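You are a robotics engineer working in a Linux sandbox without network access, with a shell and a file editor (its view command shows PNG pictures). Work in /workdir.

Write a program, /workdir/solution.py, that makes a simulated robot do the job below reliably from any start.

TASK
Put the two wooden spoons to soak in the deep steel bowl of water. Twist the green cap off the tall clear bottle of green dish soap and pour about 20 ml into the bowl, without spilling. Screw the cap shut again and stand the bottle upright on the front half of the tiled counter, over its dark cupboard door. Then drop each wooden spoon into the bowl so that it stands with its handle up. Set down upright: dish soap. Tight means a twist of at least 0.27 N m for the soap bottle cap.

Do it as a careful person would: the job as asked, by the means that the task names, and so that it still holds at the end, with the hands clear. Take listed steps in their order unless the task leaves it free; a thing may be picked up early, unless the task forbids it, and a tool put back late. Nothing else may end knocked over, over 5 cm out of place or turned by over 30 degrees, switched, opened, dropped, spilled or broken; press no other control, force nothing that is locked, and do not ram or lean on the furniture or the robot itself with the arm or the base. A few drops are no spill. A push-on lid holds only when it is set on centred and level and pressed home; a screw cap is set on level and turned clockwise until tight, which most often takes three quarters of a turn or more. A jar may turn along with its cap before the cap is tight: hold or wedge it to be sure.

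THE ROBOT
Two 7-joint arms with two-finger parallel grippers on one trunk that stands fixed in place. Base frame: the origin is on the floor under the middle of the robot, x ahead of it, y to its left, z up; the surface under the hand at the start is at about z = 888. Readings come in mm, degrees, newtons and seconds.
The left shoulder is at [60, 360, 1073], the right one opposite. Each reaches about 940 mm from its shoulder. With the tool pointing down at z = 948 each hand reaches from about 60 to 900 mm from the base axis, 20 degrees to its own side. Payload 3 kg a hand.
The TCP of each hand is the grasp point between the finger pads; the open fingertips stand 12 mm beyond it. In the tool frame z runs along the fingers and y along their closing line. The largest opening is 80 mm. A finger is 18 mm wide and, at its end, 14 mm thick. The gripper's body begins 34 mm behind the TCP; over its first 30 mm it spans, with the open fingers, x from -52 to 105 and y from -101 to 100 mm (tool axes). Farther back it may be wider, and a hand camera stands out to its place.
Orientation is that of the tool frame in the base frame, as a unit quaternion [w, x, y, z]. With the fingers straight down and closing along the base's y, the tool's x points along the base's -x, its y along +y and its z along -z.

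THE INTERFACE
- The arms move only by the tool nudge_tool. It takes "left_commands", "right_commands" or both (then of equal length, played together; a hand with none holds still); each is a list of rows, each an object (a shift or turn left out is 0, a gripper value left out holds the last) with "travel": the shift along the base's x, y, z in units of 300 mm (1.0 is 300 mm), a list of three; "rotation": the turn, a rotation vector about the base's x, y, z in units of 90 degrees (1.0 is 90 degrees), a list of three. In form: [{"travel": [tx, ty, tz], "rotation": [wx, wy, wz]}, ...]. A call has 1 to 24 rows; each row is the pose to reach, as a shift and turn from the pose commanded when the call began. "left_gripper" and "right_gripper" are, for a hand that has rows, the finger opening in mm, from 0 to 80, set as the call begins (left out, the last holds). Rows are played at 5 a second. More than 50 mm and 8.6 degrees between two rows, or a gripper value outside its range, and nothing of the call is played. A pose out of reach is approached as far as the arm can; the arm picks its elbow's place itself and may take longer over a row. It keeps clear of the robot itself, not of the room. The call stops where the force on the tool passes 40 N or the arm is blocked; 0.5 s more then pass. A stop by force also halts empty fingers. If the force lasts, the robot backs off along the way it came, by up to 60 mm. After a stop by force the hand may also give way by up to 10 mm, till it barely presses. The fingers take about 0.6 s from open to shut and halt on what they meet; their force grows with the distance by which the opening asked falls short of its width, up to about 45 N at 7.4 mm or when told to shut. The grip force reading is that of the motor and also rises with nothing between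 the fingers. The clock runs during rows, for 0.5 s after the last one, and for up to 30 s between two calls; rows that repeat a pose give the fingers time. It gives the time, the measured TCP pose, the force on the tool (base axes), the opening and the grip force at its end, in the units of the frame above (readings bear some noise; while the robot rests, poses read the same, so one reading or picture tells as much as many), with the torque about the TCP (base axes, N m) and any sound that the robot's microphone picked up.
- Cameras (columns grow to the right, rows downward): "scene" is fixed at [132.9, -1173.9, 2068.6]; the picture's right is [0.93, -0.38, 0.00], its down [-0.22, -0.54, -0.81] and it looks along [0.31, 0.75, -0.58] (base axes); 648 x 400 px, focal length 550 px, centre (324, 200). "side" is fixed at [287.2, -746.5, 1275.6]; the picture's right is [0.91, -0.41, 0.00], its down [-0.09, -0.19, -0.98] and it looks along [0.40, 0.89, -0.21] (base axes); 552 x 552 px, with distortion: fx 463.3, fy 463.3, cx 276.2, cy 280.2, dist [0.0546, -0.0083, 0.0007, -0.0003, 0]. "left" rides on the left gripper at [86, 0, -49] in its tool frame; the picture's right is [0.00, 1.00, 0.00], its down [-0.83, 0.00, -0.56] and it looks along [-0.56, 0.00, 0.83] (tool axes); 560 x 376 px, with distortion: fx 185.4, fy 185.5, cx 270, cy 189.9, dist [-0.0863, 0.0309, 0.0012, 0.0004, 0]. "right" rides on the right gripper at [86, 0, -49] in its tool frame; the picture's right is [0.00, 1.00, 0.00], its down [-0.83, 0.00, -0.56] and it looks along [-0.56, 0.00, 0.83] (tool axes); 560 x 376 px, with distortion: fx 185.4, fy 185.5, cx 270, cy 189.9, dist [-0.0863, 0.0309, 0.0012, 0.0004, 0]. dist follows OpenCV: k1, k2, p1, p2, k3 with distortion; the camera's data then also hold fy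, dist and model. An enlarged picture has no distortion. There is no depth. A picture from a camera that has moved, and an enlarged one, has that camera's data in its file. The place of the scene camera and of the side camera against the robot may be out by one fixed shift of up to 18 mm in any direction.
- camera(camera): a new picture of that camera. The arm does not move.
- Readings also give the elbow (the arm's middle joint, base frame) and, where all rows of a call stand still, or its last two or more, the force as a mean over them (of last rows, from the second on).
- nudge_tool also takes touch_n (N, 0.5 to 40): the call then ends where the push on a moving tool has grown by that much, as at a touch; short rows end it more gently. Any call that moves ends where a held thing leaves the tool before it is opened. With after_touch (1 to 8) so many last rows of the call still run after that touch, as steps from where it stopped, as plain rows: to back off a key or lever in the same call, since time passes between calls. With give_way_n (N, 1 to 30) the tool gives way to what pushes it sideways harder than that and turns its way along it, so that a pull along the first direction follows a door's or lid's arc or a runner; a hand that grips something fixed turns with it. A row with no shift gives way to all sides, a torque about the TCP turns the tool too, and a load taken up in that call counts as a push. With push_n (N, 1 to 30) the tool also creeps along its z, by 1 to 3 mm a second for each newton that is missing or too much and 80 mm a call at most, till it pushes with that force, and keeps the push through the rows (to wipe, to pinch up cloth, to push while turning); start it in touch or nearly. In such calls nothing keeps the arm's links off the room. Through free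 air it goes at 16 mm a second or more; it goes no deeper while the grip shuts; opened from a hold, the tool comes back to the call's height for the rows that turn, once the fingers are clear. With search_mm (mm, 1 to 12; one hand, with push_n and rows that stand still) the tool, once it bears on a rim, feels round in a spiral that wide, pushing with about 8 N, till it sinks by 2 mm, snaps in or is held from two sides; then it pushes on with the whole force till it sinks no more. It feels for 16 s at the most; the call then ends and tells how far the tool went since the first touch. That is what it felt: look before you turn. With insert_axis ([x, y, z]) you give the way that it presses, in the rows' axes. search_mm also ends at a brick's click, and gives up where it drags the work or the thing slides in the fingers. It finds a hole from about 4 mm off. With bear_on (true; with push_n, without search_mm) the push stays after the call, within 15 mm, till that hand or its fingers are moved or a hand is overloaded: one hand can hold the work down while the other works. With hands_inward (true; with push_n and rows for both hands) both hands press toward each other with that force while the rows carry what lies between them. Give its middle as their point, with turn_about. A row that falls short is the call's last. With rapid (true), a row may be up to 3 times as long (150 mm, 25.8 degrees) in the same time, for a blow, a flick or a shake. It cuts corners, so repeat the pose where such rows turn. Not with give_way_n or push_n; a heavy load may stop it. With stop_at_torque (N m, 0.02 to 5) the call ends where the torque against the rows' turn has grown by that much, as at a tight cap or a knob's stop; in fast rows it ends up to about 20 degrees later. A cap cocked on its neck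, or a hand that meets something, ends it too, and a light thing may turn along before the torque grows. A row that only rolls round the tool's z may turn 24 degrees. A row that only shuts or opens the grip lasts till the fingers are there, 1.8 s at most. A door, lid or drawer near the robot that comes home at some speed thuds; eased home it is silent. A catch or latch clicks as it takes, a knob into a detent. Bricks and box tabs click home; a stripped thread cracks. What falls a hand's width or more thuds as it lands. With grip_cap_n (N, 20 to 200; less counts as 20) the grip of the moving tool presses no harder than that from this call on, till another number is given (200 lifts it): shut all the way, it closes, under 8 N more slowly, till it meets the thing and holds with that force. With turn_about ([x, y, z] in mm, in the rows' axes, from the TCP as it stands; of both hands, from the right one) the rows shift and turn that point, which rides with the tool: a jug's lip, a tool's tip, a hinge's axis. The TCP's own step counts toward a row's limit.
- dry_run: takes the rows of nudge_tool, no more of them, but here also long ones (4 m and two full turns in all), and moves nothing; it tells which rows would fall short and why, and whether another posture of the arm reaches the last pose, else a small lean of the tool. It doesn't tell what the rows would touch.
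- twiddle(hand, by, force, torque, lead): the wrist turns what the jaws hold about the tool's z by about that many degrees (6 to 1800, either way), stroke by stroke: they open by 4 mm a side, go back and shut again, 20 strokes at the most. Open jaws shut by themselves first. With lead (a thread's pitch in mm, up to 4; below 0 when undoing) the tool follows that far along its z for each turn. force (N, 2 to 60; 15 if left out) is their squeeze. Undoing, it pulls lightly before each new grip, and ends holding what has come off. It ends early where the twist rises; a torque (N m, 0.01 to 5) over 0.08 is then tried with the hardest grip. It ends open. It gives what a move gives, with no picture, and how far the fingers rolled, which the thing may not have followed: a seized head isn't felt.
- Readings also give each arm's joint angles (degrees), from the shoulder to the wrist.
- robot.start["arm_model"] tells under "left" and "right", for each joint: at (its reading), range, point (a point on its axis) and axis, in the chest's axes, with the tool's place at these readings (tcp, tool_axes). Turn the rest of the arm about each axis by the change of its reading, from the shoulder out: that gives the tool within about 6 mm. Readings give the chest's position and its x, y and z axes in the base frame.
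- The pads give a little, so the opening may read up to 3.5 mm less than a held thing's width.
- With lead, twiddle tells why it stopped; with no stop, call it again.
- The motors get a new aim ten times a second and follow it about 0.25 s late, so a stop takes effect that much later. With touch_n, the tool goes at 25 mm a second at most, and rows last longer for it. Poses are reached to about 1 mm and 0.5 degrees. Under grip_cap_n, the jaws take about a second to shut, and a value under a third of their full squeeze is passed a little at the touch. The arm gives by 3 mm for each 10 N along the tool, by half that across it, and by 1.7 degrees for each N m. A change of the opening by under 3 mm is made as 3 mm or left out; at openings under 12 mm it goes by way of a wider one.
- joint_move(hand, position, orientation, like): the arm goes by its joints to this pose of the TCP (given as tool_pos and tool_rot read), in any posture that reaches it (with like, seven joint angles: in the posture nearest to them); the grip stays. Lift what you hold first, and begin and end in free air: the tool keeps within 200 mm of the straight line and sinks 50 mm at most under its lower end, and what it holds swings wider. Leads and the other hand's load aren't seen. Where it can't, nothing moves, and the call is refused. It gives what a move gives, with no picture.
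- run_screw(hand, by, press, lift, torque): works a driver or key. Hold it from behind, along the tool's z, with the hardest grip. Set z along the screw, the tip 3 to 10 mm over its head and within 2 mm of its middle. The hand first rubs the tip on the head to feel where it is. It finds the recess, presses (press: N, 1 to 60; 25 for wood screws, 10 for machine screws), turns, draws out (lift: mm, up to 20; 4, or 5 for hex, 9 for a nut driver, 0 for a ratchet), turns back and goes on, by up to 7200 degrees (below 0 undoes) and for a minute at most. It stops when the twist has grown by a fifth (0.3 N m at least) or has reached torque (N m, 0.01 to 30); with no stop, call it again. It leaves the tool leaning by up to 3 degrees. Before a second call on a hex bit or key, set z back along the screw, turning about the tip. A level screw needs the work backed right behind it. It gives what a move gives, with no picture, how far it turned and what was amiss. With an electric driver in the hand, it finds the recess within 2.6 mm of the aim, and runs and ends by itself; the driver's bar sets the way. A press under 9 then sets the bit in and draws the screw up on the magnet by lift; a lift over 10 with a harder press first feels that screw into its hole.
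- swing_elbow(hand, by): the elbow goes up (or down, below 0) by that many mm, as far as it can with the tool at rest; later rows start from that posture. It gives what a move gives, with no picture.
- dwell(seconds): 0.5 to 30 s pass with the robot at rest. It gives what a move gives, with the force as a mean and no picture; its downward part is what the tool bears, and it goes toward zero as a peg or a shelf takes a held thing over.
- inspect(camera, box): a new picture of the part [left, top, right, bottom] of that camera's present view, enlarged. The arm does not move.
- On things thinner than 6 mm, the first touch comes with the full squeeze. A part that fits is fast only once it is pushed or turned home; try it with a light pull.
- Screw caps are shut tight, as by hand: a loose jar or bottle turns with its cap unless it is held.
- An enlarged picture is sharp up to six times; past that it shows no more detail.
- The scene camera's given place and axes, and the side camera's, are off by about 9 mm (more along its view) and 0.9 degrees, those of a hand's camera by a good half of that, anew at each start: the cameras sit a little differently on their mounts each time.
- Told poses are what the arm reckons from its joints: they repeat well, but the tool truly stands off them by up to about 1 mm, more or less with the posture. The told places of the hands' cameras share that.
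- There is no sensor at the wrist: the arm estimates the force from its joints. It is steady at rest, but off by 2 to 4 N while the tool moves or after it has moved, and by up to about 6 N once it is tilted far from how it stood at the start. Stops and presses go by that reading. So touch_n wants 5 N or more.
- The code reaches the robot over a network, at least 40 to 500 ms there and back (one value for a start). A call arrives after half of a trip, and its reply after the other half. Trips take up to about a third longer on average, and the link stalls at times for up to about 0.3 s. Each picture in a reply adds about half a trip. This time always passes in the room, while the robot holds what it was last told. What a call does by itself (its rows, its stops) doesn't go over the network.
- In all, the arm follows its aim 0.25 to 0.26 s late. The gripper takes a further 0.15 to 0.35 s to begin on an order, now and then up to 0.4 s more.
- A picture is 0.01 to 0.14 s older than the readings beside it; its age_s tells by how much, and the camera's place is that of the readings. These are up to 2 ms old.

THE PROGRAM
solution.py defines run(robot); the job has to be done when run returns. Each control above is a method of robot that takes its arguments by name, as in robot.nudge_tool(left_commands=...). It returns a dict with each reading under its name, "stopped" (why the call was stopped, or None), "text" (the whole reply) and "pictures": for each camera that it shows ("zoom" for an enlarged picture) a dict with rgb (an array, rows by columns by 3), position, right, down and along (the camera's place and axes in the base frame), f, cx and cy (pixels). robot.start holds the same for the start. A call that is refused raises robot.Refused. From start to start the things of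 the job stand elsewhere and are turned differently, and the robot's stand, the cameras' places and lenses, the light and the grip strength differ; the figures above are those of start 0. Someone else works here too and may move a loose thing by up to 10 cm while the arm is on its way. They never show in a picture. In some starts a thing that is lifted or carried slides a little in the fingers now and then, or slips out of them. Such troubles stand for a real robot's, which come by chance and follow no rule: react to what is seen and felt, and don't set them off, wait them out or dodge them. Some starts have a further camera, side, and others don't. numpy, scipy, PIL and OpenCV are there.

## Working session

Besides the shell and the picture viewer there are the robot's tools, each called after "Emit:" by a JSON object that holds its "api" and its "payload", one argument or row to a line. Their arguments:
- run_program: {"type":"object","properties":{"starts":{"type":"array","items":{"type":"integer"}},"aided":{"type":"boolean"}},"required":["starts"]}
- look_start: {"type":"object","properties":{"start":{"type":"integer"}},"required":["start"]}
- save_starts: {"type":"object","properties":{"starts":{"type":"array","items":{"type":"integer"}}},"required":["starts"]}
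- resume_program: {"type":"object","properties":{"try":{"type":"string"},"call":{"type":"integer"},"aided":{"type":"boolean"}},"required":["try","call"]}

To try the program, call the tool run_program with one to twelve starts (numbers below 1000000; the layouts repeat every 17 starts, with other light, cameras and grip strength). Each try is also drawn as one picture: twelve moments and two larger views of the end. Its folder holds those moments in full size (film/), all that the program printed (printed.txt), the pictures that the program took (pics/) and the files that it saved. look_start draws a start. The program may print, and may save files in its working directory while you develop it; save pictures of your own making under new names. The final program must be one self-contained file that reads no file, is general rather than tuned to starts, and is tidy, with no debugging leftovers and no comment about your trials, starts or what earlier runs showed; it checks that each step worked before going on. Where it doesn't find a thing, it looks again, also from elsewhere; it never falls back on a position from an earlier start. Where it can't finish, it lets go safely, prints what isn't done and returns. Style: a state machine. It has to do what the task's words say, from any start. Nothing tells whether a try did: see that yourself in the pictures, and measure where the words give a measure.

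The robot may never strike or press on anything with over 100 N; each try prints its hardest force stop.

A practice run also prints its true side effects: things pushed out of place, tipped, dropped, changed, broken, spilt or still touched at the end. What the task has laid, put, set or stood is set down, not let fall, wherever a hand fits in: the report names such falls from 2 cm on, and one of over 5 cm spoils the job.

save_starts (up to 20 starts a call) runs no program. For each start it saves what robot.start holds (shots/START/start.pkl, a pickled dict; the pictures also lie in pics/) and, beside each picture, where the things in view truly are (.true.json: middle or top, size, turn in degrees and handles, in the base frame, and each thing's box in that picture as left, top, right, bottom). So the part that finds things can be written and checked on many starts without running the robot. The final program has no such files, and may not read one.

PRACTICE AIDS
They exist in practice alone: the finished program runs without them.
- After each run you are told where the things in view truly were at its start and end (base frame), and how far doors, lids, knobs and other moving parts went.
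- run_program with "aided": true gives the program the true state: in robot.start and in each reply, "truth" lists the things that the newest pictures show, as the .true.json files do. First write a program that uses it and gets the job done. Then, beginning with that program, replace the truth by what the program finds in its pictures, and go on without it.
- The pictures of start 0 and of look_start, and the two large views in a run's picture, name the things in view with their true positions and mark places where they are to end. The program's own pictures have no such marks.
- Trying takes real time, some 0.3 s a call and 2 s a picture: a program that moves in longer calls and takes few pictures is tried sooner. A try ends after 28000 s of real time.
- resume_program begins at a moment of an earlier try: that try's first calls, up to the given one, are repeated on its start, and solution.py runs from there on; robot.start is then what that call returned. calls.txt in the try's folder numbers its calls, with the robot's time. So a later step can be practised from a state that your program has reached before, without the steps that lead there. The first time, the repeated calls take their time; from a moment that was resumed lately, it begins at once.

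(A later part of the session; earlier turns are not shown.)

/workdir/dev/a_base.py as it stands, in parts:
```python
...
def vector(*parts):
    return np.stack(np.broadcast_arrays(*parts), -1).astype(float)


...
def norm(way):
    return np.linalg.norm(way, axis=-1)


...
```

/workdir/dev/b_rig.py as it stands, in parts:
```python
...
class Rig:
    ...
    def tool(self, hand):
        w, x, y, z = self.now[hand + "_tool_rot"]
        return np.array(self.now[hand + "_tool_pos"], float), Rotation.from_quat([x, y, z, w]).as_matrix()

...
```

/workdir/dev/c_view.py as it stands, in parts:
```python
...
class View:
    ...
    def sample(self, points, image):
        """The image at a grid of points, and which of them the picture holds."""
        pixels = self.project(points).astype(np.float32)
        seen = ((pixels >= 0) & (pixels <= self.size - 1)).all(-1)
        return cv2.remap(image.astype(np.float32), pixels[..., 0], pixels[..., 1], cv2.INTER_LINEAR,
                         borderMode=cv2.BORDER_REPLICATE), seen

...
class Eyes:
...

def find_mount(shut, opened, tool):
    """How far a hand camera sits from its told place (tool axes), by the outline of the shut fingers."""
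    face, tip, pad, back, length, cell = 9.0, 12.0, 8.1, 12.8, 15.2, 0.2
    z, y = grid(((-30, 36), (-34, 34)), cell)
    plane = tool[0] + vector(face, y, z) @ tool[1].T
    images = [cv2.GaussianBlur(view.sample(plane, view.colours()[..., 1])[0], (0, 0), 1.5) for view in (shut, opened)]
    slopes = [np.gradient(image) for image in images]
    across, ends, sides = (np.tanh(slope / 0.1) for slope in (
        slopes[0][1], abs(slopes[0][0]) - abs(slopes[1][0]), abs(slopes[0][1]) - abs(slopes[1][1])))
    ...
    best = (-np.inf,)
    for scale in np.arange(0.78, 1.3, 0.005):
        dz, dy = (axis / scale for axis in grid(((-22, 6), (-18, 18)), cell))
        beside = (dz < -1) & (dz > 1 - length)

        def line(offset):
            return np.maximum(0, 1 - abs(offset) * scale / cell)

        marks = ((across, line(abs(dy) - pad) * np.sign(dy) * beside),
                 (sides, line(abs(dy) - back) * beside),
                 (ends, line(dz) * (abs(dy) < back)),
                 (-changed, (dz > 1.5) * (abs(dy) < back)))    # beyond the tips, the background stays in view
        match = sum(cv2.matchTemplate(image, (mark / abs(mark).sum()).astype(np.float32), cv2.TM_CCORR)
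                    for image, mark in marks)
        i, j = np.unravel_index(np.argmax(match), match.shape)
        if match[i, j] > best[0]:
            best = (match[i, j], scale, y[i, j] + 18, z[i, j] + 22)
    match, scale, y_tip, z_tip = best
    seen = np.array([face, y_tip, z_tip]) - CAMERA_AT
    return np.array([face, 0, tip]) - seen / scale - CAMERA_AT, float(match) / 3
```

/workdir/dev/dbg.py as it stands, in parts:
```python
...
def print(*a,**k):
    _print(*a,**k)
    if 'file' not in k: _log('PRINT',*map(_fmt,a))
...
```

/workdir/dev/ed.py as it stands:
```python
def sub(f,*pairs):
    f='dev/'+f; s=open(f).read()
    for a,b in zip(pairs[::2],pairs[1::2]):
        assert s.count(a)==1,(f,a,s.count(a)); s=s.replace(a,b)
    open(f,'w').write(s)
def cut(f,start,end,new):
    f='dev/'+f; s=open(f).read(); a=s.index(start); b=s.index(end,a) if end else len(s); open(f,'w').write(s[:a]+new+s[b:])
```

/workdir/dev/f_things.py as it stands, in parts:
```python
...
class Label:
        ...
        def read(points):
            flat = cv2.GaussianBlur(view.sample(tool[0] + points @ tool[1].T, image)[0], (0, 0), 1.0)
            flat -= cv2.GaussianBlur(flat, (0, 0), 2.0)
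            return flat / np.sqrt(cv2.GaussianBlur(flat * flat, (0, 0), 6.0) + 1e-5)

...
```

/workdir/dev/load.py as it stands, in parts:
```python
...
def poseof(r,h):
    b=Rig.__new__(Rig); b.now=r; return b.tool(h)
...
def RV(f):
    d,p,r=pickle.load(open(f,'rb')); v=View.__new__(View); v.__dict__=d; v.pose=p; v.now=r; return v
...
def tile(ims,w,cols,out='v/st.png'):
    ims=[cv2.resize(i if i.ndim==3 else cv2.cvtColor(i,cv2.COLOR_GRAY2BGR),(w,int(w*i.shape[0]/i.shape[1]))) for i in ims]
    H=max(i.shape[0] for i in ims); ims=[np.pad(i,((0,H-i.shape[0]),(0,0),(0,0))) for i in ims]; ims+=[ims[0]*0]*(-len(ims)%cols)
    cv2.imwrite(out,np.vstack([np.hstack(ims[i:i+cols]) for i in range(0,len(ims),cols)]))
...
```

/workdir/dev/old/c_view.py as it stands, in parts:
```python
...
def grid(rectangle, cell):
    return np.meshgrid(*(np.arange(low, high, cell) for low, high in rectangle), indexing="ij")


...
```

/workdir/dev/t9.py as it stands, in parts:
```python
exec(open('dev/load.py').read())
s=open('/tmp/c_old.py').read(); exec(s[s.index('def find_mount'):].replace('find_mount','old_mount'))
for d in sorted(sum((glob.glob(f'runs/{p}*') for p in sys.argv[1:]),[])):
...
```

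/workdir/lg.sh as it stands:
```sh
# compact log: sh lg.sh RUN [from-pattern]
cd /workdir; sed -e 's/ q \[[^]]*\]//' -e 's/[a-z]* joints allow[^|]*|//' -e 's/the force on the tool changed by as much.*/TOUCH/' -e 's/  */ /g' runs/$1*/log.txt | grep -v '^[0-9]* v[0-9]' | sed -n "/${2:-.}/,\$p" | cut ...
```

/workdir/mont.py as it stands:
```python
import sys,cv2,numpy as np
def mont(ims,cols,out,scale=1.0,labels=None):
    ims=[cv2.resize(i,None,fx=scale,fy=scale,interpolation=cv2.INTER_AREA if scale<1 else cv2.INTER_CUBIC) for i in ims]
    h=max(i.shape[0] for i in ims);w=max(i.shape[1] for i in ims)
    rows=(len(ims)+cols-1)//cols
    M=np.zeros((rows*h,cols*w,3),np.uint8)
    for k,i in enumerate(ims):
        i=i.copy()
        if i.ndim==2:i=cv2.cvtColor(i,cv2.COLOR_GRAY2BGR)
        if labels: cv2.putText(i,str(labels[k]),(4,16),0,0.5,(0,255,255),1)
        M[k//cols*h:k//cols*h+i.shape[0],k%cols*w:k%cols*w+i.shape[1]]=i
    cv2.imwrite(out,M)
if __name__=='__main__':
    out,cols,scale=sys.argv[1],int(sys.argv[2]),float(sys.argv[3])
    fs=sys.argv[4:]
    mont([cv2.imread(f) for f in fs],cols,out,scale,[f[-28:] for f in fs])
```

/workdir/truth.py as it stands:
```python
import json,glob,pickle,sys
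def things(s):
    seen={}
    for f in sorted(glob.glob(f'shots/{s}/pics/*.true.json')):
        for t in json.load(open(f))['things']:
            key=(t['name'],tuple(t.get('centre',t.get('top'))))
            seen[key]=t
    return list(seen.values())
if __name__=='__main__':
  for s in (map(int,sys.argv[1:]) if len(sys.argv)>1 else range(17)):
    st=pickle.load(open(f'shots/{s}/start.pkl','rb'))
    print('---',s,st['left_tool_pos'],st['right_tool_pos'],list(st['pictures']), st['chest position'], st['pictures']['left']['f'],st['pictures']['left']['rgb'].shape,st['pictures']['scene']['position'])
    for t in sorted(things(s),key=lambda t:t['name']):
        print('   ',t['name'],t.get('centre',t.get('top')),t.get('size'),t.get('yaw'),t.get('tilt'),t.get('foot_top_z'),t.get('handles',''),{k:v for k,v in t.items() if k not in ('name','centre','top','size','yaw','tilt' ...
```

```bash
cd /workdir && sed -n 270,540p dev/j_job.py; cat dev/dbg.py dev/load.py build.sh
```

```text
        self.grip_waist()
        return "open_bottle"

    def stand_bottle(self):
        places = free_places(self.counter, self.spoons)[0]
        if not len(places):
            raise Trouble("there is no room for the bottle over the cupboard door")
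        self.look_at_cap()
        self.carry_bottle(places[np.argmin(norm(places - self.work[0]))], 0.0)
        self.look_at_cap()
        return "survey"

    # ------------------------------------------------------------ the open bottle

    def label_view(self):
        point, axes = self.rig.tool("right")
        return self.eyes.zoom("right", point + Label.points(8.0, 8.0).reshape(-1, 3) @ axes.T), (point, axes)

    def unscrew(self):
        """Take the gripped cap off. The first time, note where it sat and how the right hand has the label."""
        rig, self.shut = self.rig, False
        for _ in range(3):
            if "come off" in rig.call("twiddle", hand="left", by=-720, force=45, torque=1.0, lead=-PITCH)["text"]:
                seat = rig.pose("left")
                if self.seat is None:
                    self.seat = pose_at(at_height(seat, TOP + CAP_GRIP + PITCH), seat[3])
                    self.label = Label(*self.label_view())
                if not rig.shift("left", 20 * UP, touch_n=9):
                    return
                rig.move("left", seat)
        self.let_go("left", 70, 70)
        raise Trouble("the cap does not come off")

    def open_bottle(self):
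        rig = self.rig
        if not self.holds_cap():
            self.look_at_cap()
            self.take_cap()
            self.unscrew()
        ways = gauge_ways(self.planner, *self.work, ignore=("bottle",))
        if not len(ways):
            raise Trouble("the left hand can't get to where it sees the soap")
        self.gauge = way = ways.first()
        self.way_back["left"] = [way["above"], way["aside"], way["gauge"], pose_at(at_height(way["gauge"], TOP + 12), way["yaw"])]
        rig.reach("left", way["above"], way["aside"], way["gauge"], step=30)
        if not self.holds_cap():
            raise Trouble("the cap is not in the hand")
        return "close_bottle" if self.dosed() else "gauge_soap"

    def read_level(self):
        """The soap in the standing bottle, and how far ahead it stands: by several looks unless the first is as expected."""
        (foot, azimuth), readings = self.work, []
        for rise in (0, 20, 40):
            self.rig.reach("left", moved(self.gauge["gauge"], (rise + 15 * self.troubles["gauge_soap"]) * UP))
            self.rig.wait(1.5)
            volume, ahead, misfit = find_soap(self.eyes.zoom("left", corners(foot + 12 * UP, [52, 52, 22])), foot, azimuth)
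            if misfit < 1.0:
                if self.expected is not None and abs(volume - self.expected) < 2:
                    return volume, ahead
                readings.append((volume, ahead))
        if not readings:
            raise Trouble("the soap's level can't be read")
        return np.median(readings, 0)

    def gauge_soap(self):
        before, (self.left, ahead) = self.left, self.read_level()
        if self.ahead is not None:    # the neck has moved with the soap
            self.seat = moved(self.seat, (ahead - self.ahead) * heading(self.work[1]))
        self.ahead = ahead
        if not self.dips:
            self.full = self.left
        elif before - self.left < 0.3 * (before - self.expected):
            self.steeper += 3
        self.given_up |= self.dips > 6 and not self.dosed()
        return "close_bottle" if self.dosed() or self.given_up else "pour"

    def gripped(self, pose, most=20.0):
        """The right hand's pose that holds the bottle as this pose would if it had not slipped."""
        return carrying(self.label.slide * [1, 0, 1], pose[:3], pose[3], pose[4] - np.clip(self.label.pivot, -most, most))

    def bring(self, *poses, step=30):
        """Carry the open bottle through the poses, and make up for any slip at the last."""
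        for _ in range(3):
            self.rig.reach("right", *map(self.gripped, poses), step=step, swing=6)
            if abs(self.rig.width("right") - WAIST_WIDTH) > 15:
                raise Trouble("the bottle is not in the hand")
            poses, pivot = poses[-1:], self.label.pivot
            self.label.follow(*self.label_view())
            if abs(self.label.pivot - pivot) < 0.5:
                return

    def pour(self):
        """Dip the bottle's mouth over the bowl, for as long as the missing soap takes to run out."""
        rig, ways = self.rig, self.planner.ways("right")
        pour_ways(ways, self.bowl)
        ways.rank(-abs(ways["aim"] - 90) / 100, 1)
        if not len(ways):
            raise Trouble("the bottle can't be brought over the bowl")
        way = ways.first()
        self.way_back["right"] = [way["near"], way["away"], way["lifted"], self.hold]
        rig.reach("right", *map(self.gripped, (way["lifted"], way["away"], way["near"])), step=30, swing=6)
        bowl, match = find_bowl(self.sink_view(), self.counter)
        if match > 0.45 and norm((bowl.centre - self.bowl.centre)[:2]) > 25:
            way["lip"] = way["lip"] + at_height(bowl.centre - self.bowl.centre, 0)
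            self.note_bowl(bowl)
        ready, level = pour_pose(way["lip"] + 40 * UP, way["yaw"], 80), pour_pose(way["lip"], way["yaw"], 92)
        self.bring(ready)
        play = np.clip(-self.label.pivot, 0, 2)    # a bottle that has rocked back may rock forward again
        tipped = pour_pose(way["lip"], way["yaw"], DIP + self.steeper - play)
        loose = max(self.left - KEPT, 1.0)
        decay = -np.log(max(1 - (DOSE - self.poured()) / loose, 0.25))
        rows = max(int((decay - FLOW) / FLOW_PER_ROW + 0.3), 0)
        self.expected = self.left - loose * (1 - np.exp(-FLOW - FLOW_PER_ROW * rows))
        self.dips += 1
        rig.reach("right", *map(self.gripped, [level, *[tipped] * (1 + rows), level, ready]), step=30, swing=6.2 + self.steeper / 3)
        return "bring_back"

    def bring_back(self):
        """Set the open bottle down where it stood, and grip it anew if it has slipped."""
        rig = self.rig
        self.bring(*self.rest_of_way_back("right")[:-1], moved(self.hold, 25 * UP))
        down = self.gripped(self.hold, 6)
        down[2] = min(down[2], self.hold[2]) - 1.5
        rig.move("right", down, touch_n=6, step=3)
        self.way_back["right"] = [self.hold]
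        self.label.follow(*self.label_view())
        if abs(self.label.pivot) > 1.2 or norm(self.label.slide) > 1.8:
            rig.grip("right", 50)
            rig.reach("right", self.hold, step=3, swing=2)
            self.grip_waist()
            self.label = Label(*self.label_view())
        return "gauge_soap"

    def seat_cap(self):
        """Lower the held cap onto the neck, trying round the expected place until it sinks to its thread."""
        rig, yaw = self.rig, self.rig.pose("left")[3]
        seat = pose_at(self.seat[:3], yaw + wrap(self.seat[3] - yaw))
        for shift in (np.zeros(3), *RING[::12] * 3.3, *RING[3::6] * 6.2, *RING[::4] * 9.3):
            rig.reach("left", moved(seat, shift + 16 * UP), step=15)
            rig.move("left", moved(seat, shift - 4 * UP), touch_n=6, step=4)
            if -3 < rig.pose("left")[2] - seat[2] < 4:
                return
            rig.shift("left", (seat[2] + 16 - rig.pose("left")[2]) * UP, step=8)
        raise Trouble("the cap does not find the neck")

    def close_bottle(self):
        rig = self.rig
        rig.reach("left", self.gauge["aside"], self.gauge["above"], step=30)
        if not self.holds_cap():
            raise Trouble("the cap is not in the hand")
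        self.seat_cap()
        reply = rig.call("twiddle", hand="left", by=720, force=45, torque=0.6, lead=PITCH)
        self.let_go("left", 70, 70)
        if "torque asked" not in reply["text"] or reply["fingers rolled"] < 150:
            raise Trouble("the cap did not run home")
        self.shut = True
        self.let_go("right", 80, 100)
        return "stand_bottle" if self.dosed() else "park_hands"

    # ------------------------------------------------------------ the spoons

    def choose_spoon(self):
        if not self.spoons:
            raise Trouble("a spoon is not to be seen")
        self.steps += 1
        if self.steps > 20:
            raise Trouble("the spoons don't get into the bowl")
        self.park()
        self.step = plan_spoons(self.planner, self.bowl, self.spoons, self.standing, self.tried)
        return self.step["state"]

    def look_at_spoon(self, spoon):
        """The chosen spoon as the hand over it sees it, which has to be near where it was."""
        hand, back = self.step["hand"], self.step["back"]
        found = find_again(self.eyes.zoom(hand, corners(spoon.at(back), [100, 100, 0])), self.counter, spoon, back)
        if found.match < 0.3 or norm(found.at(back) - spoon.at(back)) > 22:
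            raise Trouble("the spoon is no longer where it lay")
        return found

    def reach_spoon(self, width):
        """Hover over the chosen spoon and lower the fingers to the counter there, checking its place on the way."""
        rig, step = self.rig, self.step
        hand, spoon, back = step["hand"], step["spoon"], step["back"]
        rig.reach(hand, step["up"], step["over"], step["end"], **{hand + "_gripper": width})
        found = self.look_at_spoon(spoon)
        grip = moved(step["grip"], found.at(back) - spoon.at(back))
        grip[3] += wrap(azimuth_of(found.way) - azimuth_of(spoon.way))
        rig.reach(hand, moved(grip, 25 * UP), step=25)
        self.look_at_spoon(found)
        rig.move(hand, grip, touch_n=8, step=5)
        if rig.pose(hand)[2] > grip[2] + 3:
            raise Trouble("the fingers met something above the counter")
        return grip

    def check_spoon_held(self):
        if not 8 < self.rig.width(self.step["hand"]) < 17:
            raise Trouble("the spoon is not in the fingers")

    def take_spoon(self, *names):
        """Grip the chosen spoon, and carry it through the poses of these names."""
        rig, step, hand = self.rig, self.step, self.step["hand"]
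        grip = self.reach_spoon(45.0)
        rig.grip(hand, 0)
        self.check_spoon_held()
        lifted = pose_at(at_height(grip, step["lifted"][2]), *grip[3:])
        self.way_back[hand] = [*(step[name] for name in reversed(names)), lifted, grip]
        rig.reach(hand, lifted, step=12)
        self.check_spoon_held()
        rig.reach(hand, *(step[name] for name in names), step=25, swing=7)
        self.check_spoon_held()

    def soak_spoon(self):
        rig, step, hand = self.rig, self.step, self.step["hand"]
        self.take_spoon("raised", "above")
        rig.reach(hand, moved(step["soak"], 30 * UP), step=15, touch_n=8)
        rig.move(hand, step["soak"], touch_n=5, step=4)
        self.tried = []
        self.let_go(hand, 50, 70)
        return "survey"

    def shift_spoon(self):
        step, hand = self.step, self.step["hand"]
        self.tried.append(step["spoon"])
        self.take_spoon("drawn", "brought")
        self.rig.move(hand, step["put"], touch_n=6, step=8)
        self.release(hand, 40)
        self.rig.reach(hand, step["clear"], step=15)
        return "survey"

    def nudge_spoon(self):
        rig, step, hand = self.rig, self.step, self.step["hand"]
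        start = self.reach_spoon(0.0)
        rig.reach(hand, moved(start, (step["drawn"] - step["grip"])[:3]), step=8)
        rig.reach(hand, step["clear"])
        return "survey"

    # ------------------------------------------------------------ letting go and ending

    def free_hands(self):
        """Set down what the hands hold, and draw them back."""
        rig = self.rig
        for hand in HANDS:
            if hand in self.way_back and rig.width(hand) > 5:
                *poses, last = self.rest_of_way_back(hand)
                rig.move(hand, *poses, step=20, swing=6)
                rig.move(hand, last, touch_n=6, step=8)
            if rig.pose(hand)[2] < TOP + 320:
                self.let_go(hand, min(rig.width(hand) + 40, 80), 90)
        return "park_hands" if self.given_up else "survey"

    def park_hands(self):
        self.park()
        return "report"

    def report(self):
        undone = [step for step, done in (
            (f"pouring {DOSE:.0f} ml of soap", self.dosed()), ("screwing the cap shut", self.shut),
            ("standing the bottle over the cupboard door", self.bottle_stands()),
            ("standing both spoons in the bowl", len(self.standing) == 2)) if not done]
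        print("Not done: " + "; ".join(undone) if undone else f"Done, with {self.poured():.0f} ml of soap.")


def run(robot):
    Job(robot).work_through("get_bearings")


import pickle,time,sys,json,types
np.set_printoptions(precision=1,suppress=True,linewidth=200)
def _log(*a):
    with open('log.txt','a') as f: print(*a,file=f)
_print=print
def print(*a,**k):
    _print(*a,**k)
    if 'file' not in k: _log('PRINT',*map(_fmt,a))
def _fmt(x):
    if isinstance(x,(tuple,list)): return '('+', '.join(_fmt(y) for y in x)+')'
    if isinstance(x,(float,np.floating)): return '%.2f'%x
    if isinstance(x,Spoon): return 'Spoon%s az %.0f p %.0f m %.2f'%(x.at(149.5),azimuth_of(x.way),np.degrees(np.arcsin(-x.way[2])),x.match)
    if isinstance(x,Bowl): return 'Bowl%s%s'%(x.centre,turn_of(x.axes)[:2])
    if isinstance(x,Counter): return 'Counter%s %.1f'%(x.origin,x.yaw)
    if isinstance(x,dict): return ' '.join(f'{k}={_fmt(x[k])}' for k in ('state','hand','spoon','merit','back','flip','rake','side','gap','lift','draw','put') if k in x)
    return str(x)
class _P(pickle.Pickler):
    def reducer_override(s,o):
        if type(o).__name__ in ('Job','Rig','Eyes','View','Planner','Arm','Counter','Bowl','Spoon','Label'):
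            d=dict(o.__dict__); d.pop('robot',None)
            if 'rgb' in d: d['rgb']=None
            for k in ('now','start'):
                if k in d: d[k]={a:b for a,b in d[k].items() if a!='pictures'}
            return (types.SimpleNamespace,(),dict(d,_cls=type(o).__name__))
        return NotImplemented
def _save(job,name,f):
    with open(f,'wb') as h: _P(h).dump((name,job))
def _revive(o,seen):
    if id(o) in seen: return seen[id(o)]
    if isinstance(o,types.SimpleNamespace):
        c=globals()[o._cls]; r=seen[id(o)]=c.__new__(c); r.__dict__={k:_revive(v,seen) for k,v in o.__dict__.items()}; return r
    if isinstance(o,dict): return {k:_revive(v,seen) for k,v in o.items()}
    if isinstance(o,(list,tuple)): return type(o)(_revive(v,seen) for v in o)
    return o
def _load(data,robot=None):
    name,job=_revive(pickle.loads(data),{})
    if robot: job.rig.robot,job.rig.now=robot,robot.start
    return name,job
def _hook():
    n=[0,0]; last={}; call=Rig.call; view=Eyes.view
    def call2(self,name,**a):
        n[0]+=1; r=call(self,name,**a)
        if name not in ('camera','inspect'):
            h=a.get('hand') or ('left' if 'left_commands' in a else 'right')
            txt=' | '.join(l for l in r['text'].split('\n') if not l.startswith(('left_','right_','chest','clock')))
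            _log(n[0],'t%.0f'%r['clock'],name[:5],h[0],{k:v for k,v in a.items() if 'commands' not in k and k!='hand'} or '',self.pose(h),'F',np.array(r[h+'_ft_force']),'w',r[h+'_grip_width'],'q',np.round(r[h+'_joint angles']).astype(int).tolist(),txt if r['stopped'] or name=='twiddle' or len(txt)>75 else '')
        if 'truth' in r:
            cur={}
            for t in r['truth']:
                if 'centre' in t and any(w in t['name'] for w in ('soap bottle','spoon','bowl')):
                    key=t['name'][-6:].strip(); v=([int(c) for c in t['centre']],int(t.get('yaw') or 0),int(t.get('tilt') or 0))
                    cur.setdefault(key,[]).append(v)
            ch=[(k,v) for k,vs in cur.items() for v in vs if v not in last.get(k,[])]
            last.update(cur)
            if ch: _log('   truth',*ch)
        return r
    def view2(self,hand,pic):
        v=view(self,hand,pic); f=sys._getframe(2)
        while f.f_code.co_name.startswith('<'): f=f.f_back
        name='v%03d_%s_%s'%(n[0],hand[0],f.f_code.co_name); pickle.dump((v.__dict__,self.rig.pose(hand),{k:x for k,x in self.rig.now.items() if k not in('pictures','arm_model')}),open(name+'.pkl','wb')); _log(n[0],name)
        return v
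    Rig.call=call2; Eyes.view=view2
    def wrapf(name):
        f=globals()[name]
        def g(*a,**k):
            t=time.time(); r=f(*a,**k); _log('   ',name,_fmt(r),'%.1fs'%(time.time()-t)); return r
        globals()[name]=g
    for name in list(globals()):
        if name.startswith(('find_','plan_')) and name!='plan_step': wrapf(name)
    fo=Label.follow
    def follow(self,*a):
        t=time.time(); r=fo(self,*a); _log('    label',_fmt((self.slide,self.pivot,r)),'%.1fs'%(time.time()-t)); return r
    Label.follow=follow
    def wraps(name):
        f=getattr(Job,name)
        def g(self,*a,**k):
            _log('=====',name,n[0])
            _save(self,name,'state_%03d.pkl'%n[0])
            return f(self,*a,**k)
        setattr(Job,name,g)
    for name in list(REMEDIES)[1:]:
        if hasattr(Job,name): wraps(name)
if 'NOHOOK' not in globals(): _hook()
import sys; sys.path.insert(0,'.'); sys.path.insert(0,'dev')
import glob as _g
for _f in sorted(_g.glob('dev/[a-z]_*.py')): exec(compile(open(_f).read(),_f,'exec'))
NOHOOK=1; exec(open('dev/dbg.py').read())
from truth import things
from mont import mont
def L(d,n): return pickle.load(open(f'runs/{d}/{n}.pkl','rb'))
def poseof(r,h):
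    b=Rig.__new__(Rig); b.now=r; return b.tool(h)
_m={}
def mountof(d,h):
    import os
    f=f'runs/{d}/{h}_mount.pkl'
    if not os.path.exists(f):
        (a,r),(o,_)=L(d,h+'_f0'),L(d,h+'_f80'); pickle.dump(find_mount(View(a),View(o),poseof(r,h))[0],open(f,'wb'))
    return pickle.load(open(f,'rb'))
def LV(d,n,h):
    p,r=L(d,n); f,r2=L(d,h+'_full'); t=tile_colour(View(f,poseof(r2,h)[1]@mountof(d,h)),counterof(d)); return View(p,poseof(r,h)[1]@mountof(d,h),t)
def counterof(d):
    o,yaw=L(d,'counter'); return Counter(o[0],o[1],yaw)
def u8(a,k,o=128): return np.clip(o+a*k,0,255).astype(np.uint8)[::-1,::-1].copy()
def RV(f):
    d,p,r=pickle.load(open(f,'rb')); v=View.__new__(View); v.__dict__=d; v.pose=p; v.now=r; return v
import glob,re
def jobat(f):
    d=f.rsplit('/',1)[0]; n=int(re.search(r'/v(\d+)',f)[1])
    st=[f for f in sorted(glob.glob(d+'/state_[0-9]*.pkl')) if int(f[-7:-4])<n]; return _load(open(st[-1],'rb').read())[1]
def tile(ims,w,cols,out='v/st.png'):
    ims=[cv2.resize(i if i.ndim==3 else cv2.cvtColor(i,cv2.COLOR_GRAY2BGR),(w,int(w*i.shape[0]/i.shape[1]))) for i in ims]
    H=max(i.shape[0] for i in ims); ims=[np.pad(i,((0,H-i.shape[0]),(0,0),(0,0))) for i in ims]; ims+=[ims[0]*0]*(-len(ims)%cols)
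    cv2.imwrite(out,np.vstack([np.hstack(ims[i:i+cols]) for i in range(0,len(ims),cols)]))
def G1(p): return sorted(glob.glob('runs/'+p+'*'))[0]
cd /workdir; if [ "$1" = final ]; then cat dev/[a-z]_*.py > solution.py; else cat dev/[a-z]_*.py dev/dbg.py $1 > solution.py; fi; python3 -c "import ast;ast.parse(open('solution.py').read())"; wc -l solution.py
```

```bash
cd /workdir && cp /tmp/c_old.py dev/c_view.py && cat > dev/t10.py <<'EOF'
exec(open('dev/load.py').read())
import os
# cache rectified finger images
out={}
for d in sorted(glob.glob('runs/0[23]*')):
    for h in ('right','left'):
        fs=sorted(glob.glob(f'{d}/v0*_{h[0]}_calibrate.pkl'))[:2]
        if len(fs)<2: continue
        try: a,b=map(RV,fs)
        except Exception as e: continue
        out[d[5:]+h[0]]=fs,h
print(len(out)); pickle.dump(out,open('/tmp/cal.pkl','wb'))
ims=[]
for k in [k for k in out if '1031' in k or '1029' in k]:
    fs,h=out[k]; a,b=map(RV,fs); tool=poseof(a.now,h)
    z, y = grid(((-30, 36), (-34, 34)), .2)
    plane = tool[0] + vector(9, y, z) @ tool[1].T
    for v in (a,b): ims.append(v.sample(plane,v.rgb)[0][::-1,:,::-1].astype(np.uint8))
tile(ims,340,4)
EOF
python3 dev/t10.py
```

```text
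96
```

View /workdir/v/st.png

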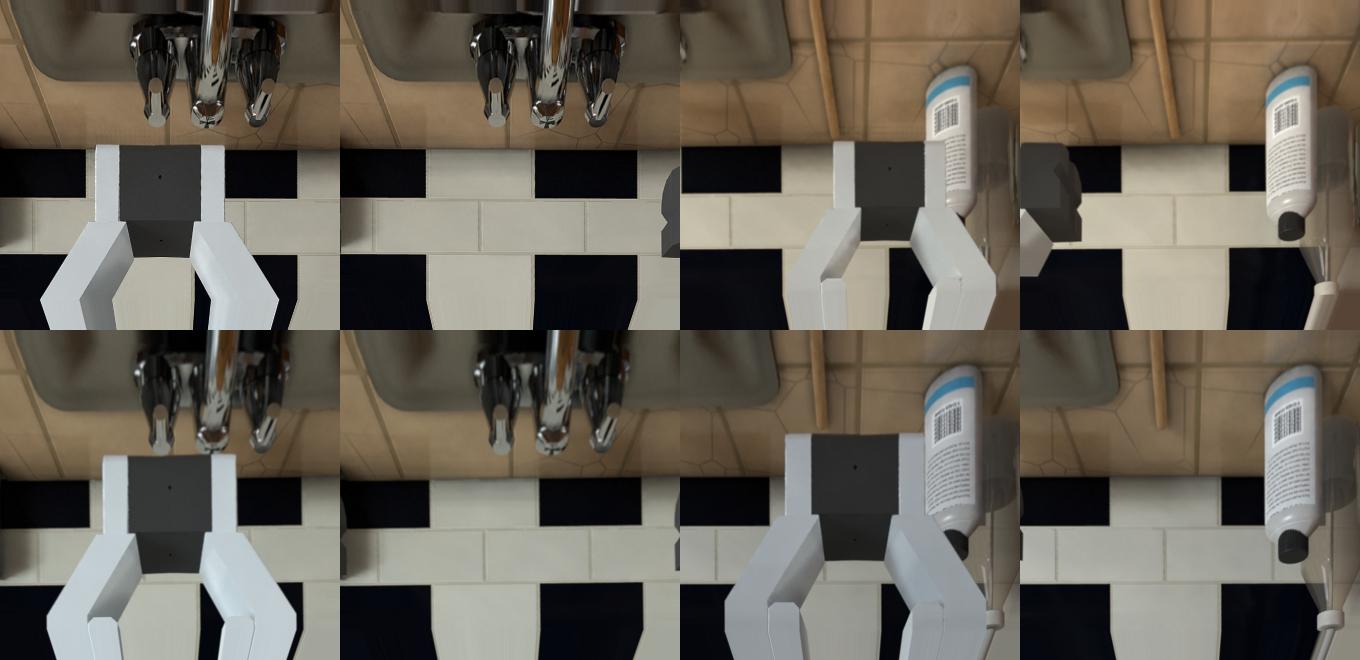

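```bash
cd /workdir && python3 - <<'EOF'
exec(open('dev/ed.py').read())
sub('c_view.py','''        marks = ((across, line(abs(dy) - pad) * np.sign(dy) * beside),
                 (sides, line(abs(dy) - back) * beside),
                 (ends, line(dz) * (abs(dy) < back)))
        match = sum(cv2.matchTemplate(image, (mark / abs(mark).sum()).astype(np.float32), cv2.TM_CCORR)
                    for image, mark in marks)
''','''        marks = ((-across, line(dy + pad) * beside), (across, line(dy - pad) * beside),
                 (sides, line(abs(dy) - back) * beside), (ends, line(dz) * (abs(dy) < back)))
        left, right, backs, tips = (cv2.matchTemplate(image, (mark / mark.sum()).astype(np.float32), cv2.TM_CCORR)
                                    for image, mark in marks)
        match = (2 * np.minimum(left, right) + backs + tips) / 4    # the dark pads show against any background
''','float(match) / 3','float(match)')
EOF
cat > dev/t11.py <<'EOF'
exec(open('dev/load.py').read())
s=open('/tmp/c_old.py').read(); exec(s[s.index('def find_mount'):].replace('find_mount','old_mount'))
C=pickle.load(open('/tmp/cal.pkl','rb')); S=[]
for k,(fs,h) in C.items():
    a,b=map(RV,fs); tool=poseof(a.now,h)
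    (m0,s0),(m1,s1)=old_mount(a,b,tool),find_mount(a,b,tool); S.append(s1)
    if norm(m0-m1)>0.8 or s1<0.65: print(k,m1,'%.2f'%s1,'OLD',m0,'%.2f'%s0,flush=True)
print(np.percentile(S,[0,10,50,100])*100)
EOF
time python3 dev/t11.py
```

```text
025_start3l [-1.1 -3.9  2.3] 0.76 OLD [-1.9 -3.9  2.9] 0.69
026_start7l [ 2.8  0.2 -7. ] 0.73 OLD [ 3.6  0.4 -7.7] 0.68
027_start1r [-1.1 -0.2  0.7] 0.88 OLD [-2.2 -0.2  1.6] 0.85
029_start13r [-2.6 -4.6  5.2] 0.86 OLD [-3.3 -4.6  5.7] 0.82
029_start14l [-4.7  7.3  3.7] 0.93 OLD [-5.4  7.3  4.3] 0.91
029_start16l [-3.7 -2.3 -2. ] 0.78 OLD [-4.4 -2.3 -1.5] 0.73
030_start12l [-5.4 -2.   6.5] 0.76 OLD [-6. -2.  7.] 0.68
030_start16l [-3.7 -2.3 -2. ] 0.78 OLD [-4.4 -2.3 -1.5] 0.72
030_start7l [ 2.8  0.2 -6.8] 0.71 OLD [ 4.1  0.2 -7.8] 0.64
032_start1026l [-3.  -3.1  8.5] 0.69 OLD [-4.4 -3.2  9.5] 0.60
032_start1027r [-7.6  7.4  5.3] 0.88 OLD [-8.6  7.5  6.1] 0.86
032_start1029l [11.  -8.9 -3.9] 0.67 OLD [10.  -8.8 -3.2] 0.58
032_start1031l [-5.  -0.6  1.2] 0.67 OLD [ 16.3   1.2 -16.6] 0.60
[67.2 72.5 83.5 93.9]
real	2m53.389s
user	2m50.490s
sys	0m3.145s
```

```bash
cd /workdir && sh lg.sh 032_start1024 "" 220 | head -50; echo; sh lg.sh 032_start1025 "===== choose" 230 | head -90
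```

```text
 truth ('bottle', ([746, 265, 1019], -15, 0)) ('r bowl', ([838, -137, 835], -90, 8)) ('spoon', ([667, 11, 896], -87, 0)) ('spoon', ([919, 122, 896], -5, 0)) ('le cap', ([746, 265, 1148], -15, 0))
 find_counter (Counter[736.9 252.9 888. ] -0.9, 0.83) 0.8s
2 t3 nudge r [ 670.6 -146.2 1238. 0. -0.1] F [1.1 0.9 0. ] w 80.1 
3 t6 nudge r {'right_gripper': 0.0} [ 670.7 -146.3 1237.8 0. -0.1] F [ 1.1 0.6 -0.1] w 0.0 
4 t7 dwell r {'seconds': 0.5} [ 670.7 -146.3 1237.8 0. -0.1] F [ 1.3 0.7 -0.2] w 0.0 
6 t9 nudge r {'right_gripper': 80.0} [ 670.7 -146.3 1237.8 0. -0.1] F [ 1.2 0.6 -0.2] w 79.8 
7 t10 dwell r {'seconds': 0.5} [ 670.7 -146.3 1237.8 0. -0.1] F [ 1. 0.6 -0.1] w 79.8 
 find_mount ([ 1.6 -0.2 2.4], 0.85) 0.8s
9 t14 nudge l [ 675.4 163.6 1238.1 0. 0.1] F [-0.9 -0.1 -0.1] w 80.1 
10 t16 nudge l {'left_gripper': 0.0} [ 675.4 163.6 1237.7 0. 0.1] F [-0.4 -0.1 -0.8] w 0.0 
11 t18 dwell r {'seconds': 0.5} [ 670.7 -146.3 1237.8 0. -0.1] F [-0.3 0.8 0. ] w 79.8 
13 t20 nudge l {'left_gripper': 80.0} [ 675.4 163.6 1237.7 0. 0.1] F [-0.5 0. -0.7] w 80.1 
14 t21 dwell r {'seconds': 0.5} [ 670.7 -146.3 1237.8 0. -0.1] F [-0.2 0.9 0.1] w 79.8 
 find_mount ([-3.3 -0.6 11. ], 0.67) 0.7s
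 find_counter (Counter[726.5 253. 888. ] 0.4, 0.88) 0.7s
===== survey 16
17 t25 nudge l [ 667.3 162.6 1238.5 0. 0.1] F [-1.9 -0.2 -1. ] w 80.1 
18 t26 nudge r [ 669.7 -147.6 1237.9 0. -0.1] F [ 0.8 0.7 -0.4] w 79.8 
 find_foot [762.5 265. 888. ] 0.1s
 find_bowl (Bowl[ 832.8 -128.2 911.1][ 8.1 -1.3], 0.77) 0.4s
 find_standing () 0.6s
 find_spoons (Spoon[919.4 121.5 894. ] az -5 p -0 m 0.84, Spoon[667.3 12.5 894. ] az -87 p -0 m 0.79) 2.6s
 plan_work ([656.2 302.6 888. ], 70) 2.0s
===== place_bottle 25
PRINT place bottle: no free way for the left hand
===== free_hands 25
===== survey 25
26 t35 nudge r [ 669.1 -147.5 1238.4 0. 0.5] F [ 2.2 0.6 -0.3] w 79.8 
27 t36 nudge l [ 667.3 162.7 1238.4 0. 0.1] F [-1.8 1. -1.4] w 80.1 
 find_foot [762.5 265. 888. ] 0.2s
 find_bowl (Bowl[ 833.2 -128. 910.4][ 7.9 -1.4], 0.77) 1.1s
 find_standing () 1.0s
 find_spoons (Spoon[667.5 12.6 894. ] az -87 p -0 m 0.79, Spoon[919.5 121.5 894. ] az -5 p -0 m 0.83) 2.0s
 plan_work ([656.2 302.6 888. ], 70) 0.9s
===== place_bottle 34
PRINT place bottle: no free way for the left hand
===== free_hands 34
===== survey 34
35 t44 nudge l [ 667.2 162.5 1237.8 0. -0.5] F [-1.4 0.3 -1.5] w 80.1 
36 t46 nudge r [ 668.7 -146.4 1237.6 0. -0.1] F [ 1.8 0.6 -1. ] w 79.8 
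 find_foot [762.5 265. 888. ] 0.1s
 find_bowl (Bowl[ 832.9 -128.2 910.6][ 8. -1.5], 0.77) 0.3s
 find_standing () 0.6s
 find_spoons (Spoon[919.6 121.6 894. ] az -5 p -0 m 0.83, Spoon[667.2 12.4 894. ] az -87 p -0 m 0.79) 1.7s
 plan_work ([656.2 302.6 888. ], 70) 0.7s
===== place_bottle 43
PRINT place bottle: no free way for the left hand
===== free_hands 43
===== survey 43
44 t54 nudge r [ 668.8 -148. 1238.7 0. -0.1] F [ 1.7 0.6 -1.4] w 79.8 

===== choose_spoon 116
117 t212 nudge l [ 330.1 400.1 1299.4 360.2 0.3] F [ 2.5 0.3 -0.3] w 70.5 
118 t215 nudge r [ 329.5 -450.2 1300.1 -0.3 -0.1] F [0.9 0.9 0.5] w 79.8 
 plan_spoons state=soak_spoon hand=right spoon=Spoon[599.2 -63.1 894. ] az 69 p -0 m 0.83 merit=0.38 back=205 flip=1 rake=12 side=45 gap=50 13.9s
===== soak_spoon 118
119 t232 nudge r {'right_gripper': 45.0} [ 580.1 -114.7 1013.2 69.6 11.9] F [ 0.2 -0.1 0.4] w 44.7 
 find_again Spoon[601.8 -61.5 894. ] az 69 p -0 m 0.80 0.5s
121 t234 nudge r [ 581.2 -113.2 927.5 68.6 12. ] F [ 0.6 -0.2 -0.9] w 44.7 
 find_again Spoon[591.1 -91.6 894. ] az 68 p -0 m 0.68 1.0s
PRINT soak spoon: the spoon is no longer where it lay
===== free_hands 122
123 t236 nudge r {'right_gripper': 80.0} [ 581.3 -113.1 927.7 68.6 12. ] F [ 0.5 -0.1 -0.9] w 79.8 
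124 t238 nudge r [ 574.9 -130.5 1016.4 68.7 11.9] F [1.2 0.3 0. ] w 79.8 
===== survey 124
125 t241 nudge r [ 617.5 -198.4 1237.9 -0.2 -0.1] F [0.4 0.4 0. ] w 79.8 
126 t245 nudge l [ 617.4 111.8 1237.9 359.8 -0. ] F [ 2.1 0.4 -0.2] w 70.5 
 find_foot [645.9 234.2 888. ] 0.1s
 find_bowl (Bowl[ 773.9 -179.4 911.1][ 7.8 -4. ], 0.79) 0.4s
 find_standing () 0.7s
 find_spoons (Spoon[599.4 -62.8 894. ] az 69 p -0 m 0.82, Spoon[908.7 61.9 894. ] az -12 p -0 m 0.78) 2.0s
===== choose_spoon 133
134 t252 nudge r [ 329.9 -449.6 1299.8 -0.1 0.2] F [1.3 1.1 0.1] w 79.8 
135 t256 nudge l [ 330. 400.1 1300.7 360.3 -0.2] F [ 1.2 -0.5 0.8] w 70.5 
 plan_spoons state=soak_spoon hand=right spoon=Spoon[599.4 -62.8 894. ] az 69 p -0 m 0.82 merit=0.38 back=205 flip=1 rake=12 side=45 gap=50 12.8s
===== soak_spoon 135
136 t272 nudge r {'right_gripper': 45.0} [ 579.7 -114.2 1012.9 69.6 11.6] F [0.4 1.5 1.2] w 44.7 
 find_again Spoon[600.7 -63.3 894. ] az 69 p -0 m 0.78 0.4s
138 t274 nudge r [ 580.8 -115.9 928.5 69. 12.4] F [0.4 1.1 0.9] w 44.7 
 find_again Spoon[ 587.8 -101. 894. ] az 68 p -0 m 0.68 0.4s
PRINT soak spoon: the spoon is no longer where it lay
===== free_hands 139
140 t276 nudge r {'right_gripper': 80.0} [ 580.8 -115.9 928.7 69. 12.4] F [0.5 1. 0.8] w 79.8 
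141 t278 nudge r [ 573.1 -133.6 1016.2 68.8 12.4] F [ 1.3 0.3 -0.3] w 79.8 
===== survey 141
142 t281 nudge r [ 617.2 -197.4 1238. -0.2 -0.1] F [0.6 0.8 0.5] w 79.8 
143 t282 swing r {'by': 300} [ 617.3 -197.5 1237.9 -0.2 -0.1] F [0.6 0.8 0.6] w 79.8 
144 t286 nudge l [ 617.8 112.4 1237.9 359.9 0.2] F [ 0.6 0.2 -0.8] w 70.5 
 find_foot [645.9 234.2 888. ] 0.1s
 find_bowl (Bowl[ 773.7 -178.9 911.2][ 7.9 -3.9], 0.78) 0.4s
 find_standing () 0.7s
 find_spoons (Spoon[599. -62.9 894. ] az 69 p -0 m 0.83, Spoon[908.5 61.7 894. ] az -12 p -0 m 0.77) 1.9s
===== choose_spoon 151
152 t293 nudge r [ 329.6 -450.2 1300.1 -0.2 -0.1] F [1.3 0.3 1.2] w 79.8 
153 t297 nudge l [ 329.9 400.7 1300.2 359.8 -0.2] F [ 1.7 -0.2 0.6] w 70.5 
 plan_spoons state=soak_spoon hand=right spoon=Spoon[599. -62.9 894. ] az 69 p -0 m 0.83 merit=0.39 back=205 flip=1 rake=12 side=45 gap=50 13.3s
===== soak_spoon 153
154 t311 nudge r {'right_gripper': 45.0} [ 579.6 -115.1 1013.1 69.5 12.1] F [0. 1. 0.5] w 44.7 
 find_again Spoon[601.7 -62.6 894. ] az 69 p -0 m 0.79 0.9s
156 t313 nudge r [ 581. -114.1 928. 68.7 12. ] F [0.8 0.8 1.1] w 44.7 
 find_again Spoon[ 587.5 -100.5 894. ] az 68 p -0 m 0.67 0.4s
PRINT soak spoon: the spoon is no longer where it lay
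===== free_hands 157
158 t315 nudge r {'right_gripper': 80.0} [ 581. -114. 928.1 68.7 12. ] F [0.8 0.8 1.1] w 79.8 
159 t317 nudge r [ 575.6 -131.9 1016.3 68.8 12. ] F [0.3 1. 0.6] w 79.8 
===== survey 159
160 t320 nudge r [ 616.7 -198.1 1238.2 -0.5 -0.1] F [1. 0.7 1. ] w 79.8 
161 t321 swing r {'by': 300} [ 616.7 -198.1 1238.1 -0.3 -0.1] F [1. 0.6 1. ] w 79.8 
162 t325 nudge l [ 618.2 111.8 1238.3 360.3 0.1] F [ 2.4 -0.1 1.1] w 70.5 
 find_foot [645.9 234.2 888. ] 0.1s
 find_bowl (Bowl[ 773.8 -178.9 911. ][ 7.9 -3.9], 0.78) 0.4s
 find_standing () 0.7s
 find_spoons (Spoon[599.1 -63. 894. ] az 69 p -0 m 0.84, Spoon[909. 61.8 894. ] az -12 p -0 m 0.77) 2.2s
===== choose_spoon 169
170 t333 nudge r [ 330.1 -449.1 1299.9 0.2 0.2] F [ 0.1 1.4 -0.4] w 79.8 
171 t336 nudge l [ 330.4 399.6 1300.2 359.9 -0.1] F [ 1.8 -0.6 0.5] w 70.5 
 plan_spoons state=soak_spoon hand=right spoon=Spoon[599.1 -63. 894. ] az 69 p -0 m 0.84 merit=0.35 back=250 flip=1 rake=0 side=45 gap=20 11.7s
===== soak_spoon 171
172 t350 nudge r {'right_gripper': 45.0} [ 563.7 -157.3 1011.3 69. 0. ] F [ 0.8 0.7 -0.4] w 44.7 
 find_again Spoon[601.8 -63.4 894. ] az 69 p -0 m 0.79 0.9s
174 t352 nudge r [ 564.6 -156.9 927.2 69. -0.1] F [-0.2 0.4 0.9] w 44.7 
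 find_again Spoon[604.3 -63.2 894. ] az 68 p -0 m 0.74 0.4s
176 t355 nudge r {'touch_n': 8} [ 566.1 -156.6 901.2 68.7 -0.1] F [0.7 1. 0.5] w 44.7 
177 t356 nudge r {'right_gripper': 0.0} [ 566.1 -156.6 901.2 68.7 -0.1] F [0.7 1. 0.4] w 11.2 
 truth ('spoon', ([603, -62, 896], 69, 1))
178 t358 nudge r [ 564.2 -157.5 961.6 68.7 0.2] F [ 1.4 0.7 -1. ] w 11.2 
 truth ('spoon', ([601, -62, 957], 69, 1))
179 t363 nudge r [ 733.6 -125.5 1156.8 156.5 -37.9] F [-0.6 0.8 0.1] w 11.2 
 truth ('spoon', ([662, -94, 1090], 157, 38))
180 t366 nudge r [ 855.2 -104.4 1206.8 218.6 -63.9] F [0.6 0.3 0.3] w 11.2 
 truth ('spoon', ([823, -129, 1112], -142, 64))
181 t373 nudge r {'touch_n': 8} [ 854.2 -103.1 1039.4 218.6 -64.2] F [0.5 0.3 0.2] w 11.2 
 truth ('bottle', ([1038, 278, 1008], 170, 0)) ('spoon', ([822, -128, 945], -141, 64))
182 t376 nudge r {'touch_n': 5} [ 854.6 -103.7 1009.1 218.7 -64.6] F [0.2 0.9 0.1] w 11.4 
 truth ('spoon', ([823, -128, 914], -141, 65))
183 t377 nudge r {'right_gripper': 17.4} [ 854.6 -103.8 1009.1 219.2 -64.4] F [0.4 1. 0.7] w 17.4 
 truth ('r bowl', ([794, -188, 835], -88, 8)) ('spoon', ([836, -135, 884], -145, 54))
184 t379 nudge r {'right_gripper': 50.0} [ 854.6 -103.7 1009.1 219.2 -64.4] F [0.3 0.9 0.7] w 50.2 
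 truth ('r bowl', ([796, -188, 835], -89, 9)) ('spoon', ([842, -136, 882], -147, 53))
185 t380 nudge r [ 806.1 -144. 1039.4 219.1 -64.7] F [ 0.4 -0.6 0.7] w 50.2 
===== survey 185
```

```bash
cd /workdir && cat dev/t7.py; for d in 032_start1022 032_start1026 032_start1029; do echo $d; sh lg.sh $d "" 200 | grep -B7 "no longer" | cut -c1-210; done
```

```text
exec(open('dev/load.py').read())
def true_spoon(f,sp):
    d=f.rsplit('/',1)[0]; c=[]
    for m in re.finditer(r"\('spoon', \(\[(-?\d+), (-?\d+), (89[567])\], (-?\d+)",open(d+'/log.txt').read()):
        x,y,z,a=map(int,m.groups()); w=heading(a); c.append(Spoon(np.array([x,y,894.])+w*SPOON/2,w))
    c=[s for s in c if abs(wrap(azimuth_of(s.way)-azimuth_of(sp.way)))<12 and norm(s.at(150)-sp.at(150))<15]
    return c[0] if c else sp
ims=[]
fs=[f for p in sys.argv[1:] for f in sorted(glob.glob('runs/%s*_spoon.pkl'%p))]
rng=np.random.default_rng(0); rows=[]
for f in fs:
    v=RV(f); j=jobat(f); s=j.step; sp=true_spoon(f,s['spoon']); out=[]
    for off in (0,-30,30):
        g=Spoon(sp.tip+off*sp.way+2*np.cross(UP,sp.way),sp.way)
        r=find_again(v,j.counter,g,s['back']+off)
        d=r.at(s['back'])-sp.at(s['back'])
        out.append('%4.0f %3.0f %2.0f %.2f'%(d@sp.way,d@np.cross(UP,sp.way),wrap(azimuth_of(r.way)-azimuth_of(sp.way)),r.match))
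    _print(f[5:8],f[14:20],s['state'][:5],'%d %2d %2d'%(s['back'],s['flip'],s['rake']),'z%4.0f'%v.pose[2],' |'.join(out))
032_start1022
141 t274 nudge l {'left_gripper': 45.0} [ 631.6 128.4 1165.7 213.2 -23.8] F [-0.6 1. 2. ] w 44.9 
 truth ('bottle', ([1020, 228, 1008], 170, 0))
142 t277 nudge l {'left_gripper': 45.0} [ 860.8 57.7 1013.7 174.8 -30. ] F [-3. 0.1 -0.3] w 44.9 
 find_again Spoon[910.4 54.4 894. ] az 175 p -0 m 0.69 0.3s
144 t279 nudge l [861.4 58.4 929.6 174.9 -30.1] F [-1.8 0.6 1.2] w 44.9 
 truth ('spoon', ([864, 106, 896], 175, 0))
 find_again Spoon[910.8 76. 894. ] az 161 p -0 m 0.10 0.9s
PRINT shift spoon: the spoon is no longer where it lay
032_start1026
145 t280 nudge r {'right_gripper': 0.0} [ 795.2 15.9 1015.5 -12.7 22. ] F [ 0. -2.3 -1.8] w 0.0 
 truth ('bottle', ([805, 228, 1008], 170, 0))
146 t281 nudge r {'right_gripper': 0.0} [ 794.1 16.7 1015. -12.6 22.3] F [ 0. -1.3 -1.4] w 0.0 
 find_again Spoon[784.5 -45.4 894. ] az -77 p -0 m 0.74 0.5s
148 t283 nudge r [796. 14.7 929.8 -12.1 22.1] F [-1.9 -0.2 -2.6] w 0.0 
 truth ('spoon', ([791, -88, 896], -77, 0))
 find_again Spoon[786.7 -76.2 894. ] az -80 p -0 m 0.41 0.5s
PRINT nudge spoon: the spoon is no longer where it lay
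--
 plan_spoons state=soak_spoon hand=right spoon=Spoon[737. -91. 894.] az -50 p -0 m 0.55 merit=0.29 back=205 flip=1 rake=0 side=105 gap=20 1.7s
===== soak_spoon 181
182 t347 nudge r {'right_gripper': 45.0} [ 701.8 -47.9 1011.3 -50.4 -0.1] F [-0.7 0.5 -1.9] w 44.9 
 truth ('bottle', ([805, 228, 1008], 170, 0))
 find_again Spoon[ 746.5 -104.1 894. ] az -49 p -0 m 0.78 0.4s
184 t349 nudge r [710. -62.6 927. -49. 0.2] F [-0.4 -0.2 -0.1] w 44.9 
 find_again Spoon[716.1 -69.3 894. ] az -48 p -0 m 0.63 0.3s
PRINT soak spoon: the spoon is no longer where it lay
032_start1029
 plan_spoons state=soak_spoon hand=right spoon=Spoon[551.2 -84.8 894. ] az -89 p -0 m 0.74 merit=0.96 back=270 flip=-1 rake=12 side=45 gap=20 4.9s
===== soak_spoon 139
140 t266 nudge r {'right_gripper': 45.0} [ 549.6 35.5 1013.5 90.8 -11.8] F [-1.3 1.4 0.4] w 44.5 
 find_again Spoon[548.3 -84.3 894. ] az -89 p -0 m 0.76 0.4s
142 t269 nudge r [546. 35.9 928.2 91.3 -12. ] F [-0.8 0.1 -0.6] w 44.5 
 truth ('spoon', ([558, -168, 896], -88, 0))
 find_again Spoon[524.6 -38.7 894. ] az -91 p -0 m 0.60 0.4s
PRINT soak spoon: the spoon is no longer where it lay
```

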